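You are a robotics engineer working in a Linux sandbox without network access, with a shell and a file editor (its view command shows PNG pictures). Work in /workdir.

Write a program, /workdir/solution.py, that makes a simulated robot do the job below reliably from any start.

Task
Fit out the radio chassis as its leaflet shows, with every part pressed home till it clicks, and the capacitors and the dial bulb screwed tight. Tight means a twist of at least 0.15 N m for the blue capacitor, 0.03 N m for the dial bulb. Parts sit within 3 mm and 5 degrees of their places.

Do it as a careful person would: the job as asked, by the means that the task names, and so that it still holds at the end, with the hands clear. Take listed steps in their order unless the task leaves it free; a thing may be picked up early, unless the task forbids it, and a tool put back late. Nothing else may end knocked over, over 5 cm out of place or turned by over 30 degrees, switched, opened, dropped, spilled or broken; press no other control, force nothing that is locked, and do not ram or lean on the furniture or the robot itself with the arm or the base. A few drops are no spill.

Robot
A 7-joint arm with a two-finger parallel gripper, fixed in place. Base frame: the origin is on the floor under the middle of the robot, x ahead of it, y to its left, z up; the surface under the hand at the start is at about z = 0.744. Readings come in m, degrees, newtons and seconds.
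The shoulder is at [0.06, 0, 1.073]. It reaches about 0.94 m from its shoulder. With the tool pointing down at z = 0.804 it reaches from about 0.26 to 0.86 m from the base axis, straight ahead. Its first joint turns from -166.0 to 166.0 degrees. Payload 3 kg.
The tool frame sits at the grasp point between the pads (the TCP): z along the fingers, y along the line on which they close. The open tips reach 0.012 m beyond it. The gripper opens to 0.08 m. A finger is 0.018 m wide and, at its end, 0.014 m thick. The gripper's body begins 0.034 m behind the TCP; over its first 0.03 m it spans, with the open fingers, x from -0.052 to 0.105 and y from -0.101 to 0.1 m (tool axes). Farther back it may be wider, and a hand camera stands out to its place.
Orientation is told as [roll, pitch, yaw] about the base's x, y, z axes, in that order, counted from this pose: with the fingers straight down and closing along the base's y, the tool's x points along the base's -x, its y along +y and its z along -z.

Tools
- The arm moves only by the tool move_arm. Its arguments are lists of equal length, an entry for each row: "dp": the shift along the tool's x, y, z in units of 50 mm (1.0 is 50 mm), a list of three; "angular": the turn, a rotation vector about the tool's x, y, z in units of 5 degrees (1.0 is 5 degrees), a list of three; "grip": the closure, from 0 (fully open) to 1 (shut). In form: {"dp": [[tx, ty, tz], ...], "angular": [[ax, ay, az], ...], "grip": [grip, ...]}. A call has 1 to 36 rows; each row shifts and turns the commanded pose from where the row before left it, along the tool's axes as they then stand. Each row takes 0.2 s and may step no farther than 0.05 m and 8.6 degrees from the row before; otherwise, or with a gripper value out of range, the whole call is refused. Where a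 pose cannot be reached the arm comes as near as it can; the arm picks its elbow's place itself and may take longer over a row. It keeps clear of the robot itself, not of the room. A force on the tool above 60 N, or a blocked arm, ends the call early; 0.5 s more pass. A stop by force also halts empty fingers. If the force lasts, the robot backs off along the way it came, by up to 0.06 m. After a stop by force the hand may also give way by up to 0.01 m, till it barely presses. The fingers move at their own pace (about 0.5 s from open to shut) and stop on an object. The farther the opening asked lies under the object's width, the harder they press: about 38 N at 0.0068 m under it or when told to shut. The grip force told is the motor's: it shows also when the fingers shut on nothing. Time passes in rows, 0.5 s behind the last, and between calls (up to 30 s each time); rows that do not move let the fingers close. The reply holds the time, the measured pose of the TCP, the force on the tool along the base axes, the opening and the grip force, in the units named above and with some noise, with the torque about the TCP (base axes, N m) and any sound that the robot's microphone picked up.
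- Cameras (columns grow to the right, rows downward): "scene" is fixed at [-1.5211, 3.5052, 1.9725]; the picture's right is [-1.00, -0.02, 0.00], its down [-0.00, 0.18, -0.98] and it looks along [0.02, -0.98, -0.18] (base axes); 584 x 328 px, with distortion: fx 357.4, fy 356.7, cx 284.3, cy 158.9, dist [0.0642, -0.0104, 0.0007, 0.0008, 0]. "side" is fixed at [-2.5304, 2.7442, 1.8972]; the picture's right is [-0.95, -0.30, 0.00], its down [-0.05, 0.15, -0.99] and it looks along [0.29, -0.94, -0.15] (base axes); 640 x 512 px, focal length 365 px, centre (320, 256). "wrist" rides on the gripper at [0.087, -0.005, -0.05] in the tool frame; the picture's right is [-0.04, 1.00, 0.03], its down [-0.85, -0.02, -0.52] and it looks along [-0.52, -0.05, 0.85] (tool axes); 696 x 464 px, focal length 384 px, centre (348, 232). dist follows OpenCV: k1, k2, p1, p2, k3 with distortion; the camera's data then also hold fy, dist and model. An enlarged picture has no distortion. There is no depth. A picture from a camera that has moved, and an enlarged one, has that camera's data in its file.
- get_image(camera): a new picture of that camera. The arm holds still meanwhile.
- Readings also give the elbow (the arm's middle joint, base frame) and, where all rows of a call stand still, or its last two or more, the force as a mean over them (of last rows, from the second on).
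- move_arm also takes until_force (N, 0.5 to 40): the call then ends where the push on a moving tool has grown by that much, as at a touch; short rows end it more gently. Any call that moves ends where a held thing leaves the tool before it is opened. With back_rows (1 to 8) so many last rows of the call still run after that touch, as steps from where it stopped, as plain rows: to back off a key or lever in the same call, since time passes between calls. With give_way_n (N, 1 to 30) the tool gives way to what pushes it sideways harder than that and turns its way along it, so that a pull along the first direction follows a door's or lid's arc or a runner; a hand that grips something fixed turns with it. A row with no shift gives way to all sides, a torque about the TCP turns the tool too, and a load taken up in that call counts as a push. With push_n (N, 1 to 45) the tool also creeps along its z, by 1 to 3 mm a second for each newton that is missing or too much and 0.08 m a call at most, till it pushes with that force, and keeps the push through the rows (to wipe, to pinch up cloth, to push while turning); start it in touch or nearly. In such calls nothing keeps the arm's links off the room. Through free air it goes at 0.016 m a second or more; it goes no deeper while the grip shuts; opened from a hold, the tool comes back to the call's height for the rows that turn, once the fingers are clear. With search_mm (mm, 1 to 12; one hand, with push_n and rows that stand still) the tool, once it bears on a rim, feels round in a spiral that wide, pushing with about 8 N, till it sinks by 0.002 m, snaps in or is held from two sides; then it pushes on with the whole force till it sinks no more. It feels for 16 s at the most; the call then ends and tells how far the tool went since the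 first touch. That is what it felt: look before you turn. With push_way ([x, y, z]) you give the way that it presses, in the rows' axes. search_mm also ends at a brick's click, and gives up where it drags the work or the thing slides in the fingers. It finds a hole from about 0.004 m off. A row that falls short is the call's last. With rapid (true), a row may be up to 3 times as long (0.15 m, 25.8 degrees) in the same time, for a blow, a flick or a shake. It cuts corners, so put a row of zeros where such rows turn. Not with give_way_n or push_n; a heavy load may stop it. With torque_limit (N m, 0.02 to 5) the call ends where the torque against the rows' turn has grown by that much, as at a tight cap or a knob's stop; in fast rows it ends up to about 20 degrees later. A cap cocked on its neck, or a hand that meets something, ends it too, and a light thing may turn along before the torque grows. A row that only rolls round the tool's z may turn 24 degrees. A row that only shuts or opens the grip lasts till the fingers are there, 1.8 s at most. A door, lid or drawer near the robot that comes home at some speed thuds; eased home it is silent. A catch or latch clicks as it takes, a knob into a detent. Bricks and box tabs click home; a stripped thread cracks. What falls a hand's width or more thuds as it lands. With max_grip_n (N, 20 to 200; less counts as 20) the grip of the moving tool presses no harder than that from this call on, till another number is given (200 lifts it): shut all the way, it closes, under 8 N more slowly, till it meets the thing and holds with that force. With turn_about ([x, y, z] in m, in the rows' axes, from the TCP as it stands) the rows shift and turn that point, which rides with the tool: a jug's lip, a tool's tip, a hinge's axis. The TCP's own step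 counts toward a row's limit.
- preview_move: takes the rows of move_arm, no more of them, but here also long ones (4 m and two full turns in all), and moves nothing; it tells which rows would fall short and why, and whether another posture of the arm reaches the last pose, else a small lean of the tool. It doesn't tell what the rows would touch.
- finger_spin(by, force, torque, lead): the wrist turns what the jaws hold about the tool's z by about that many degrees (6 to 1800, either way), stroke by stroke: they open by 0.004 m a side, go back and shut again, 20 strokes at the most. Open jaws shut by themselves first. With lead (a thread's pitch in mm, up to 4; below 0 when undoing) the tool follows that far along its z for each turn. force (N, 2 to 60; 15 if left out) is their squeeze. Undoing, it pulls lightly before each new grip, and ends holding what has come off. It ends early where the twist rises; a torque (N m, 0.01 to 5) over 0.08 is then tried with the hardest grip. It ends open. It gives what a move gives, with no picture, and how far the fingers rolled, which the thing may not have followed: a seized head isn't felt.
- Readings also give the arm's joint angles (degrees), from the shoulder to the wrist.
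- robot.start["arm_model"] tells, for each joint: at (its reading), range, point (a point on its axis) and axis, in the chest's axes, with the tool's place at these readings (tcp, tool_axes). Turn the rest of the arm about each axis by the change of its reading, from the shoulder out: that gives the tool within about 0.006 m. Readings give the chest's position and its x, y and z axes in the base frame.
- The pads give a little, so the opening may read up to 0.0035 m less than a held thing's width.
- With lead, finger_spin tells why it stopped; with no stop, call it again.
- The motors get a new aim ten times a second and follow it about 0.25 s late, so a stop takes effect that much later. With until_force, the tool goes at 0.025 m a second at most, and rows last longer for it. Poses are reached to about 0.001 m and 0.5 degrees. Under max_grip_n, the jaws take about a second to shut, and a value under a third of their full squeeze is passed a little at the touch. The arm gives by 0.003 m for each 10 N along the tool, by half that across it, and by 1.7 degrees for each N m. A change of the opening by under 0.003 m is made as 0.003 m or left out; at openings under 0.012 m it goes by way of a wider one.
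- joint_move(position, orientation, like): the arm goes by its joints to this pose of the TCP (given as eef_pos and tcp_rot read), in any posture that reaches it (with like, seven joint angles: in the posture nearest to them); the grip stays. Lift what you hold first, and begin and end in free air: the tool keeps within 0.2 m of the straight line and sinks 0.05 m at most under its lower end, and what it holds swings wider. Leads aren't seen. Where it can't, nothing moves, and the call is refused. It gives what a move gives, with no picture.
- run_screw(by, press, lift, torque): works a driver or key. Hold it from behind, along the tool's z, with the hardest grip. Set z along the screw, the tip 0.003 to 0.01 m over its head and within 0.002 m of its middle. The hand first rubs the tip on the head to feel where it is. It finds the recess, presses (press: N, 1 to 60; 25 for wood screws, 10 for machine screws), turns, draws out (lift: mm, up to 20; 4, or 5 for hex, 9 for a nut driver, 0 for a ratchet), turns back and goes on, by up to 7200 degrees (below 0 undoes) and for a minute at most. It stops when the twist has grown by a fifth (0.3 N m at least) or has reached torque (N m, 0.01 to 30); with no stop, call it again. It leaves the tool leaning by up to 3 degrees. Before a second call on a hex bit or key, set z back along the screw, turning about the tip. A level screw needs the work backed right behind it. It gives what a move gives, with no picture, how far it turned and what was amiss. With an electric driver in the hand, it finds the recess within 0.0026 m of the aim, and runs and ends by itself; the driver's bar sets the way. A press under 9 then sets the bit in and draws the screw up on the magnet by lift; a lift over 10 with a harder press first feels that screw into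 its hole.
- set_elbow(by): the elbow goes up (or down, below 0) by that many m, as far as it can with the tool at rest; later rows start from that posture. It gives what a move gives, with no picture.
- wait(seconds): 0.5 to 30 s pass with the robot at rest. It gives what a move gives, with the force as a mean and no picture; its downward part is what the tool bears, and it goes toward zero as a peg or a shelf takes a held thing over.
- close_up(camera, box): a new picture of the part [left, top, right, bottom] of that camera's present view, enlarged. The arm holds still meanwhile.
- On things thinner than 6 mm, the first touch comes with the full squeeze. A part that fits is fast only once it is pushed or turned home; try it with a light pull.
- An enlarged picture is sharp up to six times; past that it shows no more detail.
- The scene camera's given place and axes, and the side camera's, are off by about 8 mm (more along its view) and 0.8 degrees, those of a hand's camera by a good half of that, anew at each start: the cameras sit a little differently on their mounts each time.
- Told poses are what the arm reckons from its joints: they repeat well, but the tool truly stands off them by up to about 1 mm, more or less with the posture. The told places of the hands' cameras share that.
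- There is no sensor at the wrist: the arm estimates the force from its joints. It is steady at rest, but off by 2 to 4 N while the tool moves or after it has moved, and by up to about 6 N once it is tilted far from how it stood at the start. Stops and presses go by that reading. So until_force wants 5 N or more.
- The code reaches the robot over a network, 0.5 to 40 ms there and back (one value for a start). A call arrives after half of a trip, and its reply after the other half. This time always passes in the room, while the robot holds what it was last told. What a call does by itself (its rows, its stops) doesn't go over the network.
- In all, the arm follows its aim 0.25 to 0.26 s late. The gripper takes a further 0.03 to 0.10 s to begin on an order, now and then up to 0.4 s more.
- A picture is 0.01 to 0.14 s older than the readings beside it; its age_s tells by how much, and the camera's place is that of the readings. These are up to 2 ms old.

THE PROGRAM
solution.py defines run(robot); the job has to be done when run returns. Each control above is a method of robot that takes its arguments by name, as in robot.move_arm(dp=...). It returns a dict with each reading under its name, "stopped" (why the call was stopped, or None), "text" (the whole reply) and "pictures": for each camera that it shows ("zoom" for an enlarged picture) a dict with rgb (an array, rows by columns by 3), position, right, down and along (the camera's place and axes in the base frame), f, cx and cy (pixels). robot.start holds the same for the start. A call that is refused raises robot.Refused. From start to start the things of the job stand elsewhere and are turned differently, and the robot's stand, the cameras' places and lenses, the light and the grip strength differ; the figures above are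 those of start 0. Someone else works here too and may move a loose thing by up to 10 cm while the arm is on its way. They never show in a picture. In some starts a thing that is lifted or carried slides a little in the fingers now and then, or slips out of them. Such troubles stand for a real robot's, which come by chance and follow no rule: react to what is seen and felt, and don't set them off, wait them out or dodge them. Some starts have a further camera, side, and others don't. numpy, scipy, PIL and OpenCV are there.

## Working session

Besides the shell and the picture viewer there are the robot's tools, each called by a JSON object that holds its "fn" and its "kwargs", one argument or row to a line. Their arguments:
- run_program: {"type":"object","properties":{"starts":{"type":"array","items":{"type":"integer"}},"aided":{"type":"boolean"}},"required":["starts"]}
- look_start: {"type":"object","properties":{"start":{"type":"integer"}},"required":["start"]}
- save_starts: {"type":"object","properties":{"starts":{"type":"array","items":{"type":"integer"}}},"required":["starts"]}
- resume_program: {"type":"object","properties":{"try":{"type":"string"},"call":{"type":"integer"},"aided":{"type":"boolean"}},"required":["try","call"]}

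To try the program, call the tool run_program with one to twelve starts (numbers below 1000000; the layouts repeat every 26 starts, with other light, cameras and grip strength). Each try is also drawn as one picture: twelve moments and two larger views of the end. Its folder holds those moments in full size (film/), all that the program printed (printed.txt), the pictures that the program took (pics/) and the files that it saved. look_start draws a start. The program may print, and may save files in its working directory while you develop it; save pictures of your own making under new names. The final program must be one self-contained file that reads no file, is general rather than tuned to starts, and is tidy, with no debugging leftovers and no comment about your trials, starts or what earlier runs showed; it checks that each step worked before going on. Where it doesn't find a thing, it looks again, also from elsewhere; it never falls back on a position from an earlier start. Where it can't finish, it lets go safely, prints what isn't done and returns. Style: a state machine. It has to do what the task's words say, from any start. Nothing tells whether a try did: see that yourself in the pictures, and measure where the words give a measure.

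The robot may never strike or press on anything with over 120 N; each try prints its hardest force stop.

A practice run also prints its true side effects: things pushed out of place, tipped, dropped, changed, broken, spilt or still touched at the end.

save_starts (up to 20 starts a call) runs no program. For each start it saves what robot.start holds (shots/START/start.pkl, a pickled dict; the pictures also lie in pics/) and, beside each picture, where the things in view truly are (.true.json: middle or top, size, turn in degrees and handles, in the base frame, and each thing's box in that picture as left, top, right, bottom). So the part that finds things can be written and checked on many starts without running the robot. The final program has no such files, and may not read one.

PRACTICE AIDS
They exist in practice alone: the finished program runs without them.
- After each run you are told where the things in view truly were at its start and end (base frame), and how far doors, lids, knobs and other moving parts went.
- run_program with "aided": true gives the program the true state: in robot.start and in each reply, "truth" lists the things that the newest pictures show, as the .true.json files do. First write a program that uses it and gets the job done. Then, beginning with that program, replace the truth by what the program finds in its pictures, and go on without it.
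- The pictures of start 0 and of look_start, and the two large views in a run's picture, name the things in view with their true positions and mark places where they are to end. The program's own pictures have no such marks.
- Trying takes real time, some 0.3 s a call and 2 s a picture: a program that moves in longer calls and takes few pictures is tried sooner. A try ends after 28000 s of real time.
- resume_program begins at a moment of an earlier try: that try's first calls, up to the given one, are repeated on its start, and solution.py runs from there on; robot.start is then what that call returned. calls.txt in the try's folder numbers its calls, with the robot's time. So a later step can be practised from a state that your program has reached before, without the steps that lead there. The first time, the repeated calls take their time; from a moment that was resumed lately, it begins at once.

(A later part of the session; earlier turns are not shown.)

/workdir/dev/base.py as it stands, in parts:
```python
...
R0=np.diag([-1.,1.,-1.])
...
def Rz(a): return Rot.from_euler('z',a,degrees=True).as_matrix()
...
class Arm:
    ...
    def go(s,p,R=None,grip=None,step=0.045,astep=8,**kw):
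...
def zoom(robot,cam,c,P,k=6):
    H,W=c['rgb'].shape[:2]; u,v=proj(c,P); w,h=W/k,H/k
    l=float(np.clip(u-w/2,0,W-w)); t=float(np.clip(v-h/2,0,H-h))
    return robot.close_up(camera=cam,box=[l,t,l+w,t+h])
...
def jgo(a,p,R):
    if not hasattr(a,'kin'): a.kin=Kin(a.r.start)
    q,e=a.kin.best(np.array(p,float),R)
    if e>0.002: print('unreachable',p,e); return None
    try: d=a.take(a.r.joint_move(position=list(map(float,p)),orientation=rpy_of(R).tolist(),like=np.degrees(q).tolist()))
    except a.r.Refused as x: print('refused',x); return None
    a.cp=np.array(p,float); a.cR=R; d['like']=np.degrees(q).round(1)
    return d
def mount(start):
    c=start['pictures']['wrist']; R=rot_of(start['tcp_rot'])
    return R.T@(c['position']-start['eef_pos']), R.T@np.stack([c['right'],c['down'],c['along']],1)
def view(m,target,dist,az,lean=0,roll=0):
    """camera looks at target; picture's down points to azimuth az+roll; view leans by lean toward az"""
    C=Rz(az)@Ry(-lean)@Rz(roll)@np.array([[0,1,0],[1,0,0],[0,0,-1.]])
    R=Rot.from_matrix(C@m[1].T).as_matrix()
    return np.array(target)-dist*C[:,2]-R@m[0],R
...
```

```bash
cd /workdir; for s in 0 2 3; do grep -vE "^[0-9]+ [0-9.]+ s (joint_move|wait|get_image)$" runs/007_start$s/calls.txt; done; cat > dev/chk.py <<'E'
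import pickle,numpy as np,sys
sys.path.insert(0,'dev')
from base import *
for s in (0,2,3):
    D=pickle.load(open(f'runs/007_start{s}/survey.pkl','rb'))
    print(s,[(t['name'],t['centre'],t['size'],t['yaw'],t['tilt'],t['foot_top_z']) for t in D['T'] if 'leaf' in t['name']])
    for i,x in enumerate(D['S']):
        if x['tag'] in('cal','leaf'): print('  ',i,x['tag'],x['p'],x['rpy'],x['q'])
print(sorted(set((t['name'],tuple(t['size'])) for t in D['T'])))
E
python3 dev/chk.py; python3 - <<'E'
import pickle,cv2,numpy as np
D=pickle.load(open('/workdir/runs/007_start2/survey.pkl','rb'))
ims=[cv2.resize(x['pic']['rgb'][::-1,::-1,::-1],(309,206),interpolation=cv2.INTER_AREA) for x in D['S']]
while len(ims)%6: ims.append(ims[0]*0)
cv2.imwrite('/workdir/pics/m.png',np.vstack([np.hstack(ims[i:i+6]) for i in range(0,len(ims),6)]))
E
```

```text
103 106.4 s close_up
97 105.1 s close_up
97 100.8 s close_up
0 [('radio leaflet', [0.93, -0.005, 0.883], [0.437, 0.201, 0.276], -85.0, 0, [0.744, 1.021]), ('bookplate leaflet', [0.843, 0.622, 0.883], [0.437, 0.201, 0.276], -96.0, 0, [0.744, 1.021])]
   5 cal [0.6359, -0.0022, 0.9712] [2.5, 21.5, 1.0] [-0.5, 23.3, -0.4, 98.8, 2.0, 79.4, -2.1]
   6 cal [0.555, -0.0009, 0.9598] [1.9, -3.2, 0.8] [-0.3, -1.1, -0.2, 138.9, 3.1, 39.1, -3.7]
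   7 cal [0.6092, -0.0449, 0.9684] [2.0, 6.8, 90.7] [-3.6, 8.5, 0.6, 123.5, -9.1, 49.9, -87.6]
   8 cal [0.6665, -0.0656, 0.9578] [26.0, 28.7, 13.0] [-11.1, 41.5, 0.3, 72.9, 13.2, 101.3, -18.7]
   9 cal [0.6695, 0.0591, 0.9504] [-20.3, 30.4, -10.8] [9.4, 41.8, -0.6, 72.9, -9.4, 100.0, 15.3]
   10 cal [0.6306, 0.0213, 0.9678] [2.1, 6.7, -88.8] [10.3, 10.4, -9.8, 122.1, 11.8, 46.3, 81.5]
   11 cal [0.6211, -0.0219, 0.9715] [2.5, 16.5, -179.1] [-9.4, 4.2, 7.1, 135.2, -5.0, 24.2, -178.7]
   12 cal [0.541, -0.0202, 0.9543] [3.4, 41.5, -178.6] [-8.0, -0.4, 7.2, 162.2, 4.8, -23.5, -186.0]
   33 leaf [0.6456, -0.0194, 1.1846] [1.2, -18.0, 7.4] [3.7, -6.0, -6.4, 114.1, 4.5, 54.4, -12.4]
2 [('radio leaflet', [0.666, 0.727, 0.863], [0.416, 0.191, 0.263], -49.0, 0, [0.732, 0.995])]
   5 cal [0.425, 0.557, 0.9624] [-1.6, 24.0, 58.3] [57.1, 44.5, 0.5, 65.5, -2.3, 94.0, -0.8]
   6 cal [0.3803, 0.4888, 0.9491] [-2.2, -0.9, 57.9] [56.4, 14.2, 0.9, 119.2, -3.4, 45.7, 1.7]
   7 cal [0.4502, 0.524, 0.9588] [-2.1, 9.2, 147.9] [51.1, 23.6, 4.5, 103.9, -14.0, 50.8, -84.2]
   8 cal [0.3897, 0.5684, 0.9593] [-2.0, 9.0, -31.9] [69.1, 27.0, -13.0, 98.1, 17.3, 58.9, 79.6]
   9 cal [0.4244, 0.5483, 0.963] [-2.1, 19.0, -121.9] [25.2, 22.0, 31.5, 116.2, -16.9, 26.9, -171.6]
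   10 cal [0.3797, 0.4807, 0.9468] [-1.0, 44.0, -121.1] [78.3, 13.9, -15.8, 123.7, 136.7, 1.3, 48.8]
   31 leaf [0.4457, 0.5391, 1.1643] [-2.9, -15.7, 42.5] [58.4, 9.6, -2.8, 96.8, -6.9, 59.1, 16.4]
3 [('radio leaflet', [0.735, 0.639, 0.859], [0.406, 0.186, 0.256], -43.0, 0, [0.731, 0.987])]
   5 cal [0.5136, 0.4829, 0.9552] [-3.8, 24.6, 46.8] [48.4, 44.6, -0.9, 66.5, -2.8, 93.6, 0.5]
   6 cal [0.4593, 0.4248, 0.9442] [-4.0, -0.5, 46.5] [48.7, 14.7, -1.1, 119.3, -5.2, 45.8, 4.7]
   7 cal [0.5269, 0.4468, 0.953] [-3.7, 9.7, 136.8] [41.8, 22.4, 4.2, 107.2, -15.2, 47.5, -81.6]
   8 cal [0.4817, 0.4937, 0.9527] [-3.8, 9.7, -43.2] [56.8, 26.9, -11.0, 98.8, 17.0, 59.8, 80.4]
   9 cal [0.5052, 0.4693, 0.9557] [-3.9, 19.4, -133.1] [12.2, 21.5, 34.1, 119.3, -16.0, 24.2, -171.6]
   10 cal [0.452, 0.4117, 0.939] [-3.6, 44.5, -133.0] [63.8, 12.9, -12.2, 125.4, 140.7, 3.4, 44.6]
   31 leaf [0.5405, 0.4337, 1.1578] [-3.9, -15.3, 47.4] [45.7, 6.3, -3.2, 102.3, -2.7, 55.8, -3.1]
[('black aerial rod', (0.097, 0.01, 0.01)), ('blue capacitor', (0.027, 0.027, 0.07)), ('copper coil', (0.031, 0.031, 0.062)), ('dial bulb', (0.013, 0.013, 0.033)), ('gold valve', (0.032, 0.032, 0.084)), ('grey valve', (0.032, 0.032, 0.084)), ('iron type frame', (0.159, 0.141, 0.019)), ('letter b block', (0.026, 0.037, 0.022)), ('letter e block', (0.023, 0.038, 0.023)), ('letter l block', (0.022, 0.039, 0.023)), ('letter s block', (0.025, 0.038, 0.022)), ('parts holder', (0.116, 0.261, 0.03)), ('radio chassis', (0.309, 0.193, 0.1)), ('radio leaflet', (0.406, 0.186, 0.256)), ('red locking wedge', (0.087, 0.019, 0.035)), ('red valve', (0.032, 0.032, 0.084)), ('screening can', (0.032, 0.032, 0.066)), ('small glass valve', (0.02, 0.02, 0.058)), ('star block', (0.036, 0.036, 0.023)), ('valve holder', (0.116, 0.261, 0.015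)), ('white fuse', (0.037, 0.009, 0.009))]
```

View /workdir/pics/m.png

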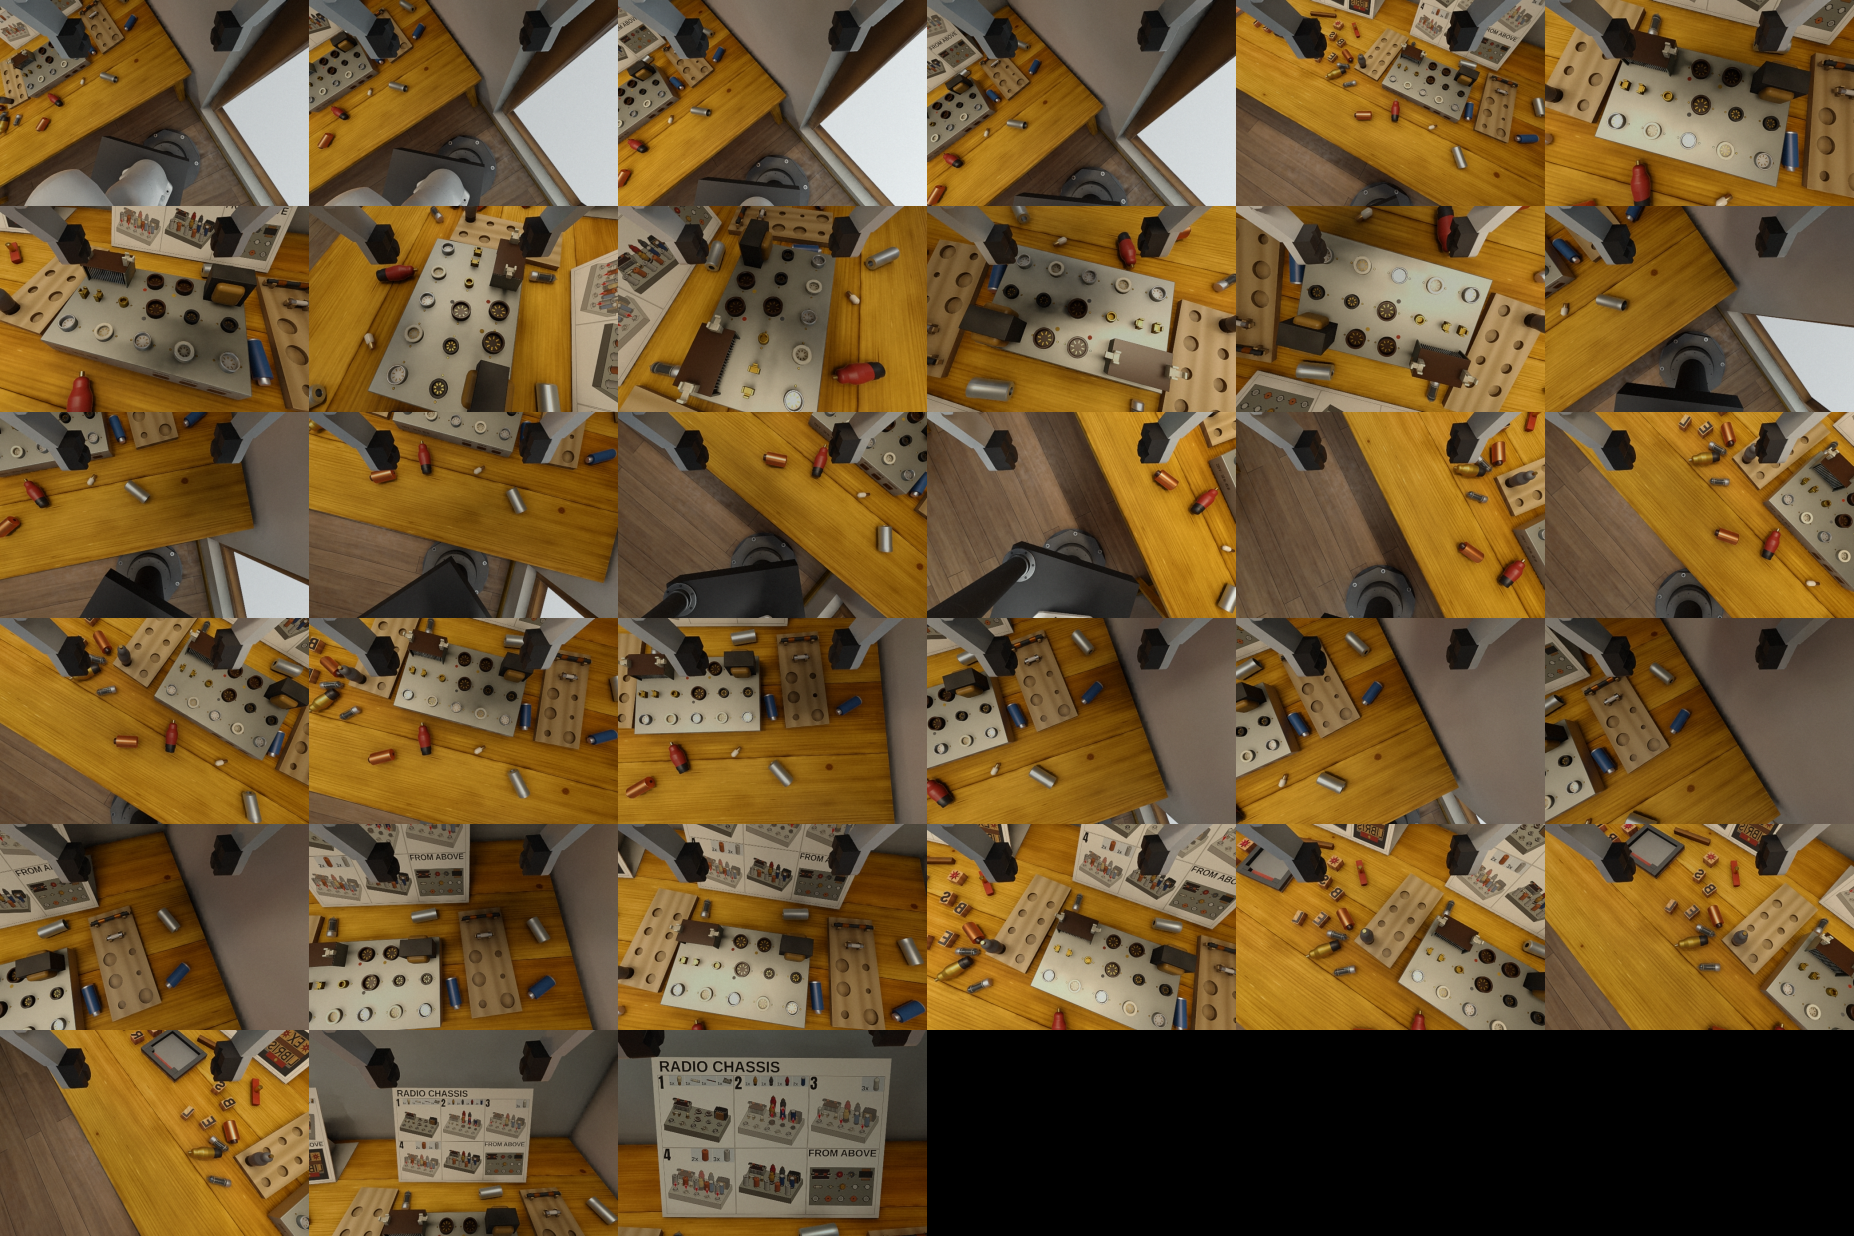

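```bash
cd /workdir; rm -rf runs/007_*; cat dev/base.py > solution.py; cat >> solution.py <<'E'
def run(robot):
    a=Arm(robot); m=mount(robot.start); S=[]; T={}
    def note(tr):
        for t in tr:
            if not any(k[0]==t['name'] and np.linalg.norm(np.array(k[1])-t['centre'])<0.01 for k in T): T[(t['name'],tuple(t['centre']))]=t
    def grab(tag):
        d=robot.wait(seconds=0.5); g=robot.get_image(camera='wrist'); w=g['pictures']['wrist']; note(g['truth'])
        S.append(dict(tag=tag,pic=w,p=d['eef_pos'],rpy=d['tcp_rot'],q=d['joint angles'],truth=g['truth'])); return w
    def shot(tag,*v):
        d=jgo(a,*view(m,*v))
        if d is None: return
        if d['stopped']: print('STOP',tag,len(S),d['stopped'],d['eef_pos'])
        return grab(tag)
    def get(n): return [t for k,t in T.items() if k[0]==n][0]
    note(robot.start['truth'])
    p=a.p.copy(); p[2]=1.22
    for yaw in (0,70,-70):
        if robot.start['joint angles'][6]-yaw>115: continue
        a.go(p,Rz(yaw)@R0); grab('find')
    c=np.array(get('radio chassis')['centre']); c[2]-=0.01
    b=np.degrees(np.arctan2(c[1],c[0]-0.06))
    eye=np.array([0.06+0.33*np.cos(np.radians(b)),0.33*np.sin(np.radians(b)),1.33])
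    for az,lean in ((-55,28),(0,26),(55,28)):
        shot('over',eye,0,b+az,lean)
    for az,lean,roll in ((0,12,0),(0,38,0),(45,30,-40),(-45,30,40),(-80,25,0),(90,25,0),(170,18,0)):
        shot('cal',c,0.27,b+az,lean,roll)
    u=np.array(get('parts holder')['centre'])-get('valve holder')['centre']; u[2]=0; u/=np.linalg.norm(u); v=np.array([-u[1],u[0],0]); az=np.degrees(np.arctan2(v[1],v[0]))
    c[2]=0.745
    for dv,lean,sg in ((-0.24,0,1),(-0.08,4,-1),(0.12,14,1)):
        for du in (-0.40,-0.24,-0.08,0.08,0.24)[::sg]:
            t=c+dv*v+du*u; r=np.hypot(t[0]-0.06,t[1])
            l=max(lean,np.degrees(np.arcsin(np.clip((r-0.55)/0.75,0,1))))
            shot('grid',t,0.42,np.degrees(np.arctan2(t[1],t[0]-0.06)) if l>lean else az,l)
    lf=get('radio leaflet')
    w=shot('leaf',lf['centre'],0.5,lf['yaw']+90,50)
    if w is not None: S.append(dict(tag='leafz',pic=zoom(robot,'wrist',w,lf['centre'],1.7)['pictures']['zoom']))
    st={k:v for k,v in robot.start.items() if k!='pictures'}; st['pictures']={'wrist':robot.start['pictures']['wrist']}
    pickle.dump(dict(S=S,T=list(T.values()),start=st),open('survey.pkl','wb'))
E
```

```text
(no output)
```

{"fn": "run_program", "kwargs": {
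  "starts": [0,1,2,3,4,5,6,7,8,9],
  "aided": true
}}

```text
start 0: the program ran to its end; ended at 87 s after 85 calls; force stops 0; side effects: none; picture: runs/008_start0/film.png
truly, at the start (base frame, m): radio chassis middle [0.62, -0.012, 0.793], turned -87.0 degrees; gold valve middle [0.763, 0.106, 0.76], turned -32.0 degrees; grey valve middle [0.785, 0.258, 0.76], turned -124.0 degrees; screening can middle [0.841, -0.391, 0.76], turned -166.0 degrees; screening can middle [0.796, -0.159, 0.76], turned 119.0 degrees; screening can middle [0.808, -0.281, 0.76], turned -112.0 degrees; blue capacitor middle [0.595, -0.441, 0.758], turned 78.0 degrees; blue capacitor middle [0.468, -0.083, 0.758], turned -139.0 degrees; dial bulb middle [0.439, -0.382, 0.751], turned 152.0 degrees; white fuse middle [0.664, -0.266, 0.772], turned 95.0 degrees; black aerial rod middle [0.715, -0.262, 0.772], turned 95.0 degrees; parts holder middle [0.613, -0.27, 0.759], turned -85.0 degrees
truly, at the end (base frame, m): radio chassis middle [0.62, -0.012, 0.793], turned -87.0 degrees; gold valve middle [0.763, 0.106, 0.76], turned -32.0 degrees; grey valve middle [0.785, 0.258, 0.76], turned -124.0 degrees; screening can middle [0.841, -0.391, 0.76], turned -166.0 degrees; screening can middle [0.796, -0.159, 0.76], turned 119.0 degrees; screening can middle [0.808, -0.281, 0.76], turned -112.0 degrees; copper coil middle [0.76, 0.012, 0.76], turned 158.0 degrees; radio leaflet middle [0.93, -0.005, 0.883], turned -85.0 degrees
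unreachable [0.69101345 0.36453047 1.0752703 ] 0.005878426235012877

start 1: the program ran to its end; ended at 81 s after 79 calls; force stops 0; side effects: none; picture: runs/008_start1/film.png
truly, at the start (base frame, m): radio chassis middle [0.648, 0.054, 0.794], turned -73.0 degrees; gold valve middle [0.779, 0.137, 0.761], turned -118.0 degrees; small glass valve middle [0.476, 0.129, 0.755], turned -20.0 degrees; screening can middle [0.614, -0.304, 0.761], turned -6.0 degrees; screening can middle [0.412, -0.221, 0.761], turned -68.0 degrees; screening can middle [0.81, -0.292, 0.761], turned -158.0 degrees; blue capacitor middle [0.481, -0.071, 0.759], turned 140.0 degrees; blue capacitor middle [0.721, -0.336, 0.759], turned 153.0 degrees; dial bulb middle [0.42, -0.141, 0.752], turned 154.0 degrees; white fuse middle [0.714, -0.183, 0.772], turned 96.0 degrees; black aerial rod middle [0.764, -0.178, 0.773], turned 96.0 degrees; parts holder middle [0.662, -0.188, 0.76], turned -84.0 degrees
truly, at the end (base frame, m): radio chassis middle [0.648, 0.054, 0.794], turned -73.0 degrees; red valve middle [0.77, 0.373, 0.761], turned -130.0 degrees; gold valve middle [0.779, 0.137, 0.761], turned -118.0 degrees; screening can middle [0.81, -0.292, 0.761], turned -158.0 degrees; copper coil middle [0.655, 0.274, 0.783], turned 139.0 degrees; white fuse middle [0.714, -0.183, 0.772], turned 96.0 degrees; black aerial rod middle [0.764, -0.178, 0.773], turned 96.0 degrees; radio leaflet middle [0.926, 0.094, 0.878], turned -82.0 degrees
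unreachable [0.68601572 0.41424929 1.06396411] 0.024682875829327895
unreachable [0.71328158 0.28108249 1.07104453] 0.014794179391732432
unreachable [ 0.73534748 -0.1684055   1.07280383] 0.009072957006284585

start 2: the program ran to its end; ended at 71 s after 67 calls; force stops 0; side effects: none; picture: runs/008_start2/film.png
truly, at the start (base frame, m): radio chassis middle [0.42, 0.546, 0.782], turned -48.0 degrees; red valve middle [0.26, 0.486, 0.748], turned -114.0 degrees; grey valve middle [0.201, 0.717, 0.782], turned -166.0 degrees; gold valve middle [0.084, 0.72, 0.748], turned -59.0 degrees; small glass valve middle [0.441, 0.748, 0.742], turned 46.0 degrees; small glass valve middle [0.123, 0.656, 0.742], turned 176.0 degrees; small glass valve middle [0.126, 0.749, 0.742], turned -30.0 degrees; screening can middle [0.402, 0.257, 0.748], turned 83.0 degrees; screening can middle [0.777, 0.309, 0.748], turned -117.0 degrees; screening can middle [0.618, 0.573, 0.748], turned 141.0 degrees; copper coil middle [0.14, 0.507, 0.747], turned 161.0 degrees; copper coil middle [0.154, 0.787, 0.747], turned -75.0 degrees; blue capacitor middle [0.656, 0.23, 0.745], turned -19.0 degrees; blue capacitor middle [0.518, 0.386, 0.745], turned 52.0 degrees; dial bulb middle [0.367, 0.38, 0.738], turned -2.0 degrees; white fuse middle [0.672, 0.413, 0.76], turned 136.0 degrees
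truly, at the end (base frame, m): radio chassis middle [0.42, 0.546, 0.782], turned -48.0 degrees; red valve middle [0.26, 0.486, 0.748], turned -114.0 degrees; grey valve middle [0.201, 0.717, 0.782], turned -166.0 degrees; small glass valve middle [0.441, 0.748, 0.742], turned 46.0 degrees; screening can middle [0.777, 0.309, 0.748], turned -117.0 degrees; screening can middle [0.618, 0.573, 0.748], turned 141.0 degrees; white fuse middle [0.672, 0.413, 0.76], turned 136.0 degrees; black aerial rod middle [0.709, 0.45, 0.76], turned 136.0 degrees
unreachable [0.09224717 0.72806067 1.07646681] 0.0129089827643253
unreachable [0.21889417 0.79116673 1.05354717] 0.02956188478216555
unreachable [0.31842852 0.71583571 1.06925547] 0.021043390818976826
unreachable [0.42334682 0.62911775 1.0768691 ] 0.01269895819930866
unreachable [0.52899614 0.52905612 1.07979797] 0.006494933678015793
unreachable [0.6285036  0.41711988 1.0800332 ] 0.005893724451647981

start 3: the program ran to its end; ended at 77 s after 73 calls; force stops 0; side effects: none; picture: runs/008_start3/film.png
truly, at the start (base frame, m): radio chassis middle [0.504, 0.47, 0.781], turned -52.0 degrees; grey valve middle [0.198, 0.568, 0.747], turned 131.0 degrees; screening can middle [0.699, 0.137, 0.747], turned -61.0 degrees; screening can middle [0.542, 0.131, 0.747], turned -74.0 degrees; screening can middle [0.7, 0.452, 0.747], turned -162.0 degrees; copper coil middle [0.279, 0.654, 0.77], turned -111.0 degrees; copper coil middle [0.219, 0.718, 0.746], turned 40.0 degrees; blue capacitor middle [0.747, 0.192, 0.744], turned 146.0 degrees; blue capacitor middle [0.493, 0.211, 0.744], turned 130.0 degrees; dial bulb middle [0.849, 0.274, 0.737], turned -87.0 degrees; white fuse middle [0.727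, 0.344, 0.759], turned 139.0 degrees; black aerial rod middle [0.761, 0.384, 0.759], turned 139.0 degrees
truly, at the end (base frame, m): radio chassis middle [0.504, 0.47, 0.781], turned -52.0 degrees; grey valve middle [0.198, 0.568, 0.747], turned 131.0 degrees; small glass valve middle [0.343, 0.801, 0.741], turned -177.0 degrees; small glass valve middle [0.396, 0.691, 0.768], turned 63.0 degrees; screening can middle [0.7, 0.452, 0.747], turned -162.0 degrees; copper coil middle [0.279, 0.654, 0.77], turned -111.0 degrees; copper coil middle [0.219, 0.718, 0.746], turned 40.0 degrees; dial bulb middle [0.849, 0.274, 0.737], turned -87.0 degrees; white fuse middle [0.727, 0.344, 0.759], turned 139.0 degrees; black aerial rod middle [0.761, 0.384, 0.759], turned 139.0 degrees; radio leaflet middle [0.735, 0.639, 0.859], turned -43.0 degrees
unreachable [0.27983928 0.74412828 1.06153378] 0.02604290551271106
unreachable [0.38926658 0.66367762 1.06962955] 0.01801389875698757
unreachable [0.50025405 0.57049963 1.07286637] 0.01256382782994613
unreachable [0.60632767 0.46549497 1.07324679] 0.011723525859245519
unreachable [0.7016722  0.35358523 1.07106408] 0.016247720531637352

start 4: the program ran to its end; ended at 78 s after 73 calls; force stops 0; side effects: none; picture: runs/008_start4/film.png
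truly, at the start (base frame, m): radio chassis middle [0.499, -0.413, 0.781], turned 51.0 degrees; red valve middle [0.35, -0.17, 0.747], turned 151.0 degrees; gold valve middle [0.702, -0.231, 0.781], turned 92.0 degrees; grey valve middle [0.367, -0.279, 0.747], turned 150.0 degrees; small glass valve middle [0.582, -0.025, 0.741], turned 152.0 degrees; small glass valve middle [0.534, -0.041, 0.741], turned 118.0 degrees; screening can middle [0.321, -0.322, 0.747], turned 108.0 degrees; copper coil middle [0.386, -0.109, 0.746], turned 23.0 degrees; copper coil middle [0.622, -0.241, 0.77], turned 133.0 degrees; black aerial rod middle [0.429, -0.662, 0.759], turned 54.0 degrees; valve holder middle [0.638, -0.216, 0.738], turned -130.0 degrees; parts holder middle [0.342, -0.6, 0.746], turned -126.0 degrees
truly, at the end (base frame, m): radio chassis middle [0.499, -0.413, 0.781], turned 51.0 degrees; gold valve middle [0.702, -0.231, 0.781], turned 92.0 degrees; screening can middle [0.326, -0.787, 0.747], turned 120.0 degrees; screening can middle [0.321, -0.322, 0.747], turned 108.0 degrees; copper coil middle [0.386, -0.109, 0.746], turned 23.0 degrees; copper coil middle [0.622, -0.241, 0.77], turned 133.0 degrees; white fuse middle [0.386, -0.631, 0.759], turned 54.0 degrees; black aerial rod middle [0.429, -0.662, 0.759], turned 54.0 degrees; radio leaflet middle [0.683, -0.579, 0.862], turned -127.0 degrees
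unreachable [ 0.77454089 -0.15203839  1.06685018] 0.028634387800468602
unreachable [ 0.70395987 -0.27646858  1.07091532] 0.018896237127660125
unreachable [ 0.61602011 -0.39781761  1.07149409] 0.007695080899103096
unreachable [ 0.52307881 -0.51932517  1.07140745] 0.01701747917618249
unreachable [ 0.4215702  -0.62408152  1.06833329] 0.025324637798497977

start 5: the program crashed; ended at 85 s after 81 calls; force stops 0; side effects: none; picture: runs/008_start5/film.png
truly, at the start (base frame, m): radio chassis middle [0.415, 0.207, 0.787], turned 6.0 degrees; red valve middle [0.533, 0.4, 0.787], turned -73.0 degrees; grey valve middle [0.366, 0.5, 0.752], turned -129.0 degrees; gold valve middle [0.541, 0.531, 0.753], turned 4.0 degrees; small glass valve middle [0.412, 0.527, 0.746], turned -87.0 degrees; small glass valve middle [0.65, 0.584, 0.746], turned -27.0 degrees; small glass valve middle [0.721, 0.34, 0.746], turned -92.0 degrees; screening can middle [0.391, -0.011, 0.752], turned 53.0 degrees; screening can middle [0.68, 0.106, 0.752], turned 95.0 degrees; screening can middle [0.401, 0.069, 0.752], turned -170.0 degrees; copper coil middle [0.434, 0.365, 0.752], turned -150.0 degrees; copper coil middle [0.65, 0.18, 0.752], turned 9.0 degrees; blue capacitor middle [0.879, -0.059, 0.75], turned -3.0 degrees; blue capacitor middle [0.602, 0.065, 0.75], turned -39.0 degrees; dial bulb middle [0.659, -0.147, 0.743], turned -41.0 degrees; white fuse middle [0.668, -0.052, 0.765], turned 104.0 degrees
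truly, at the end (base frame, m): radio chassis middle [0.415, 0.207, 0.787], turned 6.0 degrees; red valve middle [0.533, 0.4, 0.787], turned -73.0 degrees; gold valve middle [0.541, 0.531, 0.753], turned 4.0 degrees; small glass valve middle [0.721, 0.34, 0.746], turned -92.0 degrees; screening can middle [0.391, -0.011, 0.752], turned 53.0 degrees; screening can middle [0.68, 0.106, 0.752], turned 95.0 degrees; screening can middle [0.401, 0.069, 0.752], turned -170.0 degrees; copper coil middle [0.434, 0.365, 0.752], turned -150.0 degrees; copper coil middle [0.65, 0.18, 0.752], turned 9.0 degrees; blue capacitor middle [0.879, -0.059, 0.75], turned -3.0 degrees; blue capacitor middle [0.602, 0.065, 0.75], turned -39.0 degrees; dial bulb middle [0.659, -0.147, 0.743], turned -41.0 degrees; white fuse middle [0.668, -0.052, 0.765], turned 104.0 degrees; black aerial rod middle [0.719, -0.039, 0.765], turned 104.0 degrees; parts holder middle [0.615, -0.066, 0.752], turned -76.0 degrees
unreachable [0.47942584 0.57736348 1.07787629] 0.012524876649239734
Traceback (most recent call last):
  File "solution.py", line 119, in run
    lf=get('radio leaflet')
  File "solution.py", line 99, in get
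    def get(n): return [t for k,t in T.items() if k[0]==n][0]
                       ~~~~~~~~~~~~~~~~~~~~~~~~~~~~~~~~~~~^^^
IndexError: list index out of range

start 6: the program ran to its end; ended at 85 s after 82 calls; force stops 0; side effects: none; picture: runs/008_start6/film.png
truly, at the start (base frame, m): radio chassis middle [0.627, 0.053, 0.794], turned -79.0 degrees; grey valve middle [0.757, 0.173, 0.76], turned -143.0 degrees; screening can middle [0.44, -0.022, 0.76], turned 24.0 degrees; screening can middle [0.435, 0.075, 0.76], turned -142.0 degrees; screening can middle [0.642, -0.325, 0.76], turned 10.0 degrees; blue capacitor middle [0.808, -0.247, 0.758], turned -79.0 degrees; blue capacitor middle [0.527, -0.248, 0.758], turned -152.0 degrees; dial bulb middle [0.507, -0.122, 0.751], turned 65.0 degrees; white fuse middle [0.755, -0.162, 0.772], turned 102.0 degrees; black aerial rod middle [0.805, -0.152, 0.772], turned 102.0 degrees
truly, at the end (base frame, m): radio chassis middle [0.627, 0.053, 0.794], turned -79.0 degrees; gold valve middle [0.726, 0.235, 0.76], turned 25.0 degrees; grey valve middle [0.757, 0.173, 0.76], turned -143.0 degrees; small glass valve middle [0.697, 0.414, 0.754], turned 158.0 degrees; screening can middle [0.44, -0.022, 0.76], turned 24.0 degrees; blue capacitor middle [0.808, -0.247, 0.758], turned -79.0 degrees; black aerial rod middle [0.805, -0.152, 0.772], turned 102.0 degrees
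unreachable [0.63669745 0.43534951 1.07841913] 0.00907114931589152
unreachable [ 0.75501331 -0.15937488  1.07939901] 0.006182199807879818

start 7: the program ran to its end; ended at 84 s after 79 calls; force stops 0; side effects: none; picture: runs/008_start7/film.png
truly, at the start (base frame, m): radio chassis middle [0.644, -0.126, 0.795], turned 80.0 degrees; red valve middle [0.506, 0.17, 0.762], turned 172.0 degrees; gold valve middle [0.826, 0.038, 0.762], turned -128.0 degrees; grey valve middle [0.566, 0.18, 0.762], turned 98.0 degrees; small glass valve middle [0.585, 0.259, 0.756], turned 82.0 degrees; small glass valve middle [0.529, 0.039, 0.756], turned 46.0 degrees; small glass valve middle [0.518, 0.107, 0.756], turned 129.0 degrees; copper coil middle [0.537, 0.269, 0.761], turned 142.0 degrees; copper coil middle [0.502, -0.101, 0.761], turned 167.0 degrees; blue capacitor middle [0.783, -0.274, 0.76], turned -151.0 degrees; dial bulb middle [0.463, -0.215, 0.753], turned 122.0 degrees; black aerial rod middle [0.722, -0.377, 0.774], turned 90.0 degrees
truly, at the end (base frame, m): radio chassis middle [0.644, -0.126, 0.795], turned 80.0 degrees; gold valve middle [0.826, 0.038, 0.762], turned -128.0 degrees; screening can middle [0.737, -0.493, 0.762], turned -149.0 degrees; blue capacitor middle [0.783, -0.274, 0.76], turned -151.0 degrees; white fuse middle [0.672, -0.377, 0.774], turned 90.0 degrees; black aerial rod middle [0.722, -0.377, 0.774], turned 90.0 degrees; radio leaflet middle [0.944, -0.156, 0.889], turned -99.0 degrees
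unreachable [0.75938877 0.22940087 1.06885289] 0.020309421966154036
unreachable [0.7576407  0.08865886 1.07382298] 0.010918879566191095
unreachable [ 0.67843299 -0.35332484  1.07270868] 0.013727305511006775

start 8: the program ran to its end; ended at 90 s after 85 calls; force stops 0; side effects: none; picture: runs/008_start8/film.png
truly, at the start (base frame, m): radio chassis middle [0.587, -0.012, 0.783], turned -90.0 degrees; red valve middle [0.678, 0.424, 0.75], turned -82.0 degrees; grey valve middle [0.599, 0.327, 0.783], turned -41.0 degrees; gold valve middle [0.551, 0.233, 0.75], turned -35.0 degrees; small glass valve middle [0.454, 0.103, 0.744], turned 83.0 degrees; small glass valve middle [0.759, 0.138, 0.744], turned 146.0 degrees; screening can middle [0.461, -0.139, 0.75], turned -91.0 degrees; screening can middle [0.417, -0.046, 0.75], turned -23.0 degrees; copper coil middle [0.651, 0.326, 0.772], turned -117.0 degrees; copper coil middle [0.44, 0.243, 0.75], turned -138.0 degrees; blue capacitor middle [0.743, -0.097, 0.748], turned 176.0 degrees; white fuse middle [0.687, -0.251, 0.762], turned 89.0 degrees; black aerial rod middle [0.738, -0.251, 0.762], turned 89.0 degrees; letter e block middle [0.463, 0.422, 0.746], turned -101.0 degrees; letter b block middle [0.593, 0.411, 0.747], turned -80.0 degrees; valve holder middle [0.699, 0.297, 0.742], turned -91.0 degrees
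truly, at the end (base frame, m): radio chassis middle [0.587, -0.012, 0.783], turned -90.0 degrees; red valve middle [0.678, 0.424, 0.75], turned -82.0 degrees; grey valve middle [0.599, 0.327, 0.783], turned -41.0 degrees; small glass valve middle [0.712, 0.055, 0.744], turned 72.0 degrees; small glass valve middle [0.759, 0.138, 0.744], turned 146.0 degrees; copper coil middle [0.651, 0.326, 0.772], turned -117.0 degrees; blue capacitor middle [0.743, -0.097, 0.748], turned 176.0 degrees; dial bulb middle [0.676, -0.343, 0.741], turned -131.0 degrees; white fuse middle [0.687, -0.251, 0.762], turned 89.0 degrees; black aerial rod middle [0.738, -0.251, 0.762], turned 89.0 degrees
unreachable [0.70848426 0.34411759 1.08158116] 0.010255745087118195

start 9: the program ran to its end; ended at 82 s after 82 calls; force stops 0; side effects: none; picture: runs/008_start9/film.png
truly, at the start (base frame, m): radio chassis middle [0.621, 0.061, 0.794], turned -80.0 degrees; red valve middle [0.46, 0.148, 0.76], turned 128.0 degrees; grey valve middle [0.732, 0.426, 0.761], turned 24.0 degrees; gold valve middle [0.49, 0.391, 0.76], turned 44.0 degrees; small glass valve middle [0.771, 0.172, 0.755], turned -178.0 degrees; small glass valve middle [0.773, 0.341, 0.755], turned 146.0 degrees; small glass valve middle [0.727, 0.222, 0.755], turned -120.0 degrees; copper coil middle [0.794, 0.042, 0.76], turned -104.0 degrees; copper coil middle [0.477, 0.289, 0.783], turned 51.0 degrees; blue capacitor middle [0.426, 0.05, 0.758], turned -147.0 degrees; blue capacitor middle [0.454, -0.023, 0.758], turned 136.0 degrees; dial bulb middle [0.753, -0.282, 0.751], turned 98.0 degrees; white fuse middle [0.746, -0.178, 0.772], turned 91.0 degrees; black aerial rod middle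 [0.797, -0.177, 0.772], turned 91.0 degrees; valve holder middle [0.482, 0.317, 0.753], turned -108.0 degrees; letter e block middle [0.491, 0.467, 0.756], turned -64.0 degrees
truly, at the end (base frame, m): radio chassis middle [0.621, 0.061, 0.794], turned -80.0 degrees; red valve middle [0.46, 0.148, 0.76], turned 128.0 degrees; grey valve middle [0.732, 0.426, 0.761], turned 24.0 degrees; small glass valve middle [0.771, 0.172, 0.755], turned -178.0 degrees; small glass valve middle [0.773, 0.341, 0.755], turned 146.0 degrees; small glass valve middle [0.727, 0.222, 0.755], turned -120.0 degrees; screening can middle [0.743, -0.354, 0.76], turned -150.0 degrees; copper coil middle [0.794, 0.042, 0.76], turned -104.0 degrees; dial bulb middle [0.753, -0.282, 0.751], turned 98.0 degrees; white fuse middle [0.746, -0.178, 0.772], turned 91.0 degrees; black aerial rod middle [0.797, -0.177, 0.772], turned 91.0 degrees; radio leaflet middle [0.93, 0.102, 0.871], turned -79.0 degrees
unreachable [ 0.7685623  -0.09971137  1.07092384] 0.01728387825297582
```

```bash
cd /workdir; mkdir -p data; for s in 0 1 2 3 4 6 7 8 9; do mv runs/008_start$s/survey.pkl data/s$s.pkl; done; python3 - <<'E'
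s=open('solution.py').read()
s=s.replace("np.clip((r-0.55)/0.75,0,1)","np.clip((r-0.52)/0.62,0,1)").replace("    lf=get('radio leaflet')\n","    if not any(k[0]=='radio leaflet' for k in T): shot('x',c+0.35*v+[0,0,.13],0.5,az,50)\n    lf=get('radio leaflet')\n")
s=s.replace("    c[2]=0.745\n","    c[2]=0.745; c=c+v*max(0,0.58-c@v)\n")
open('solution.py','w').write(s)
E
```

```text
(no output)
```

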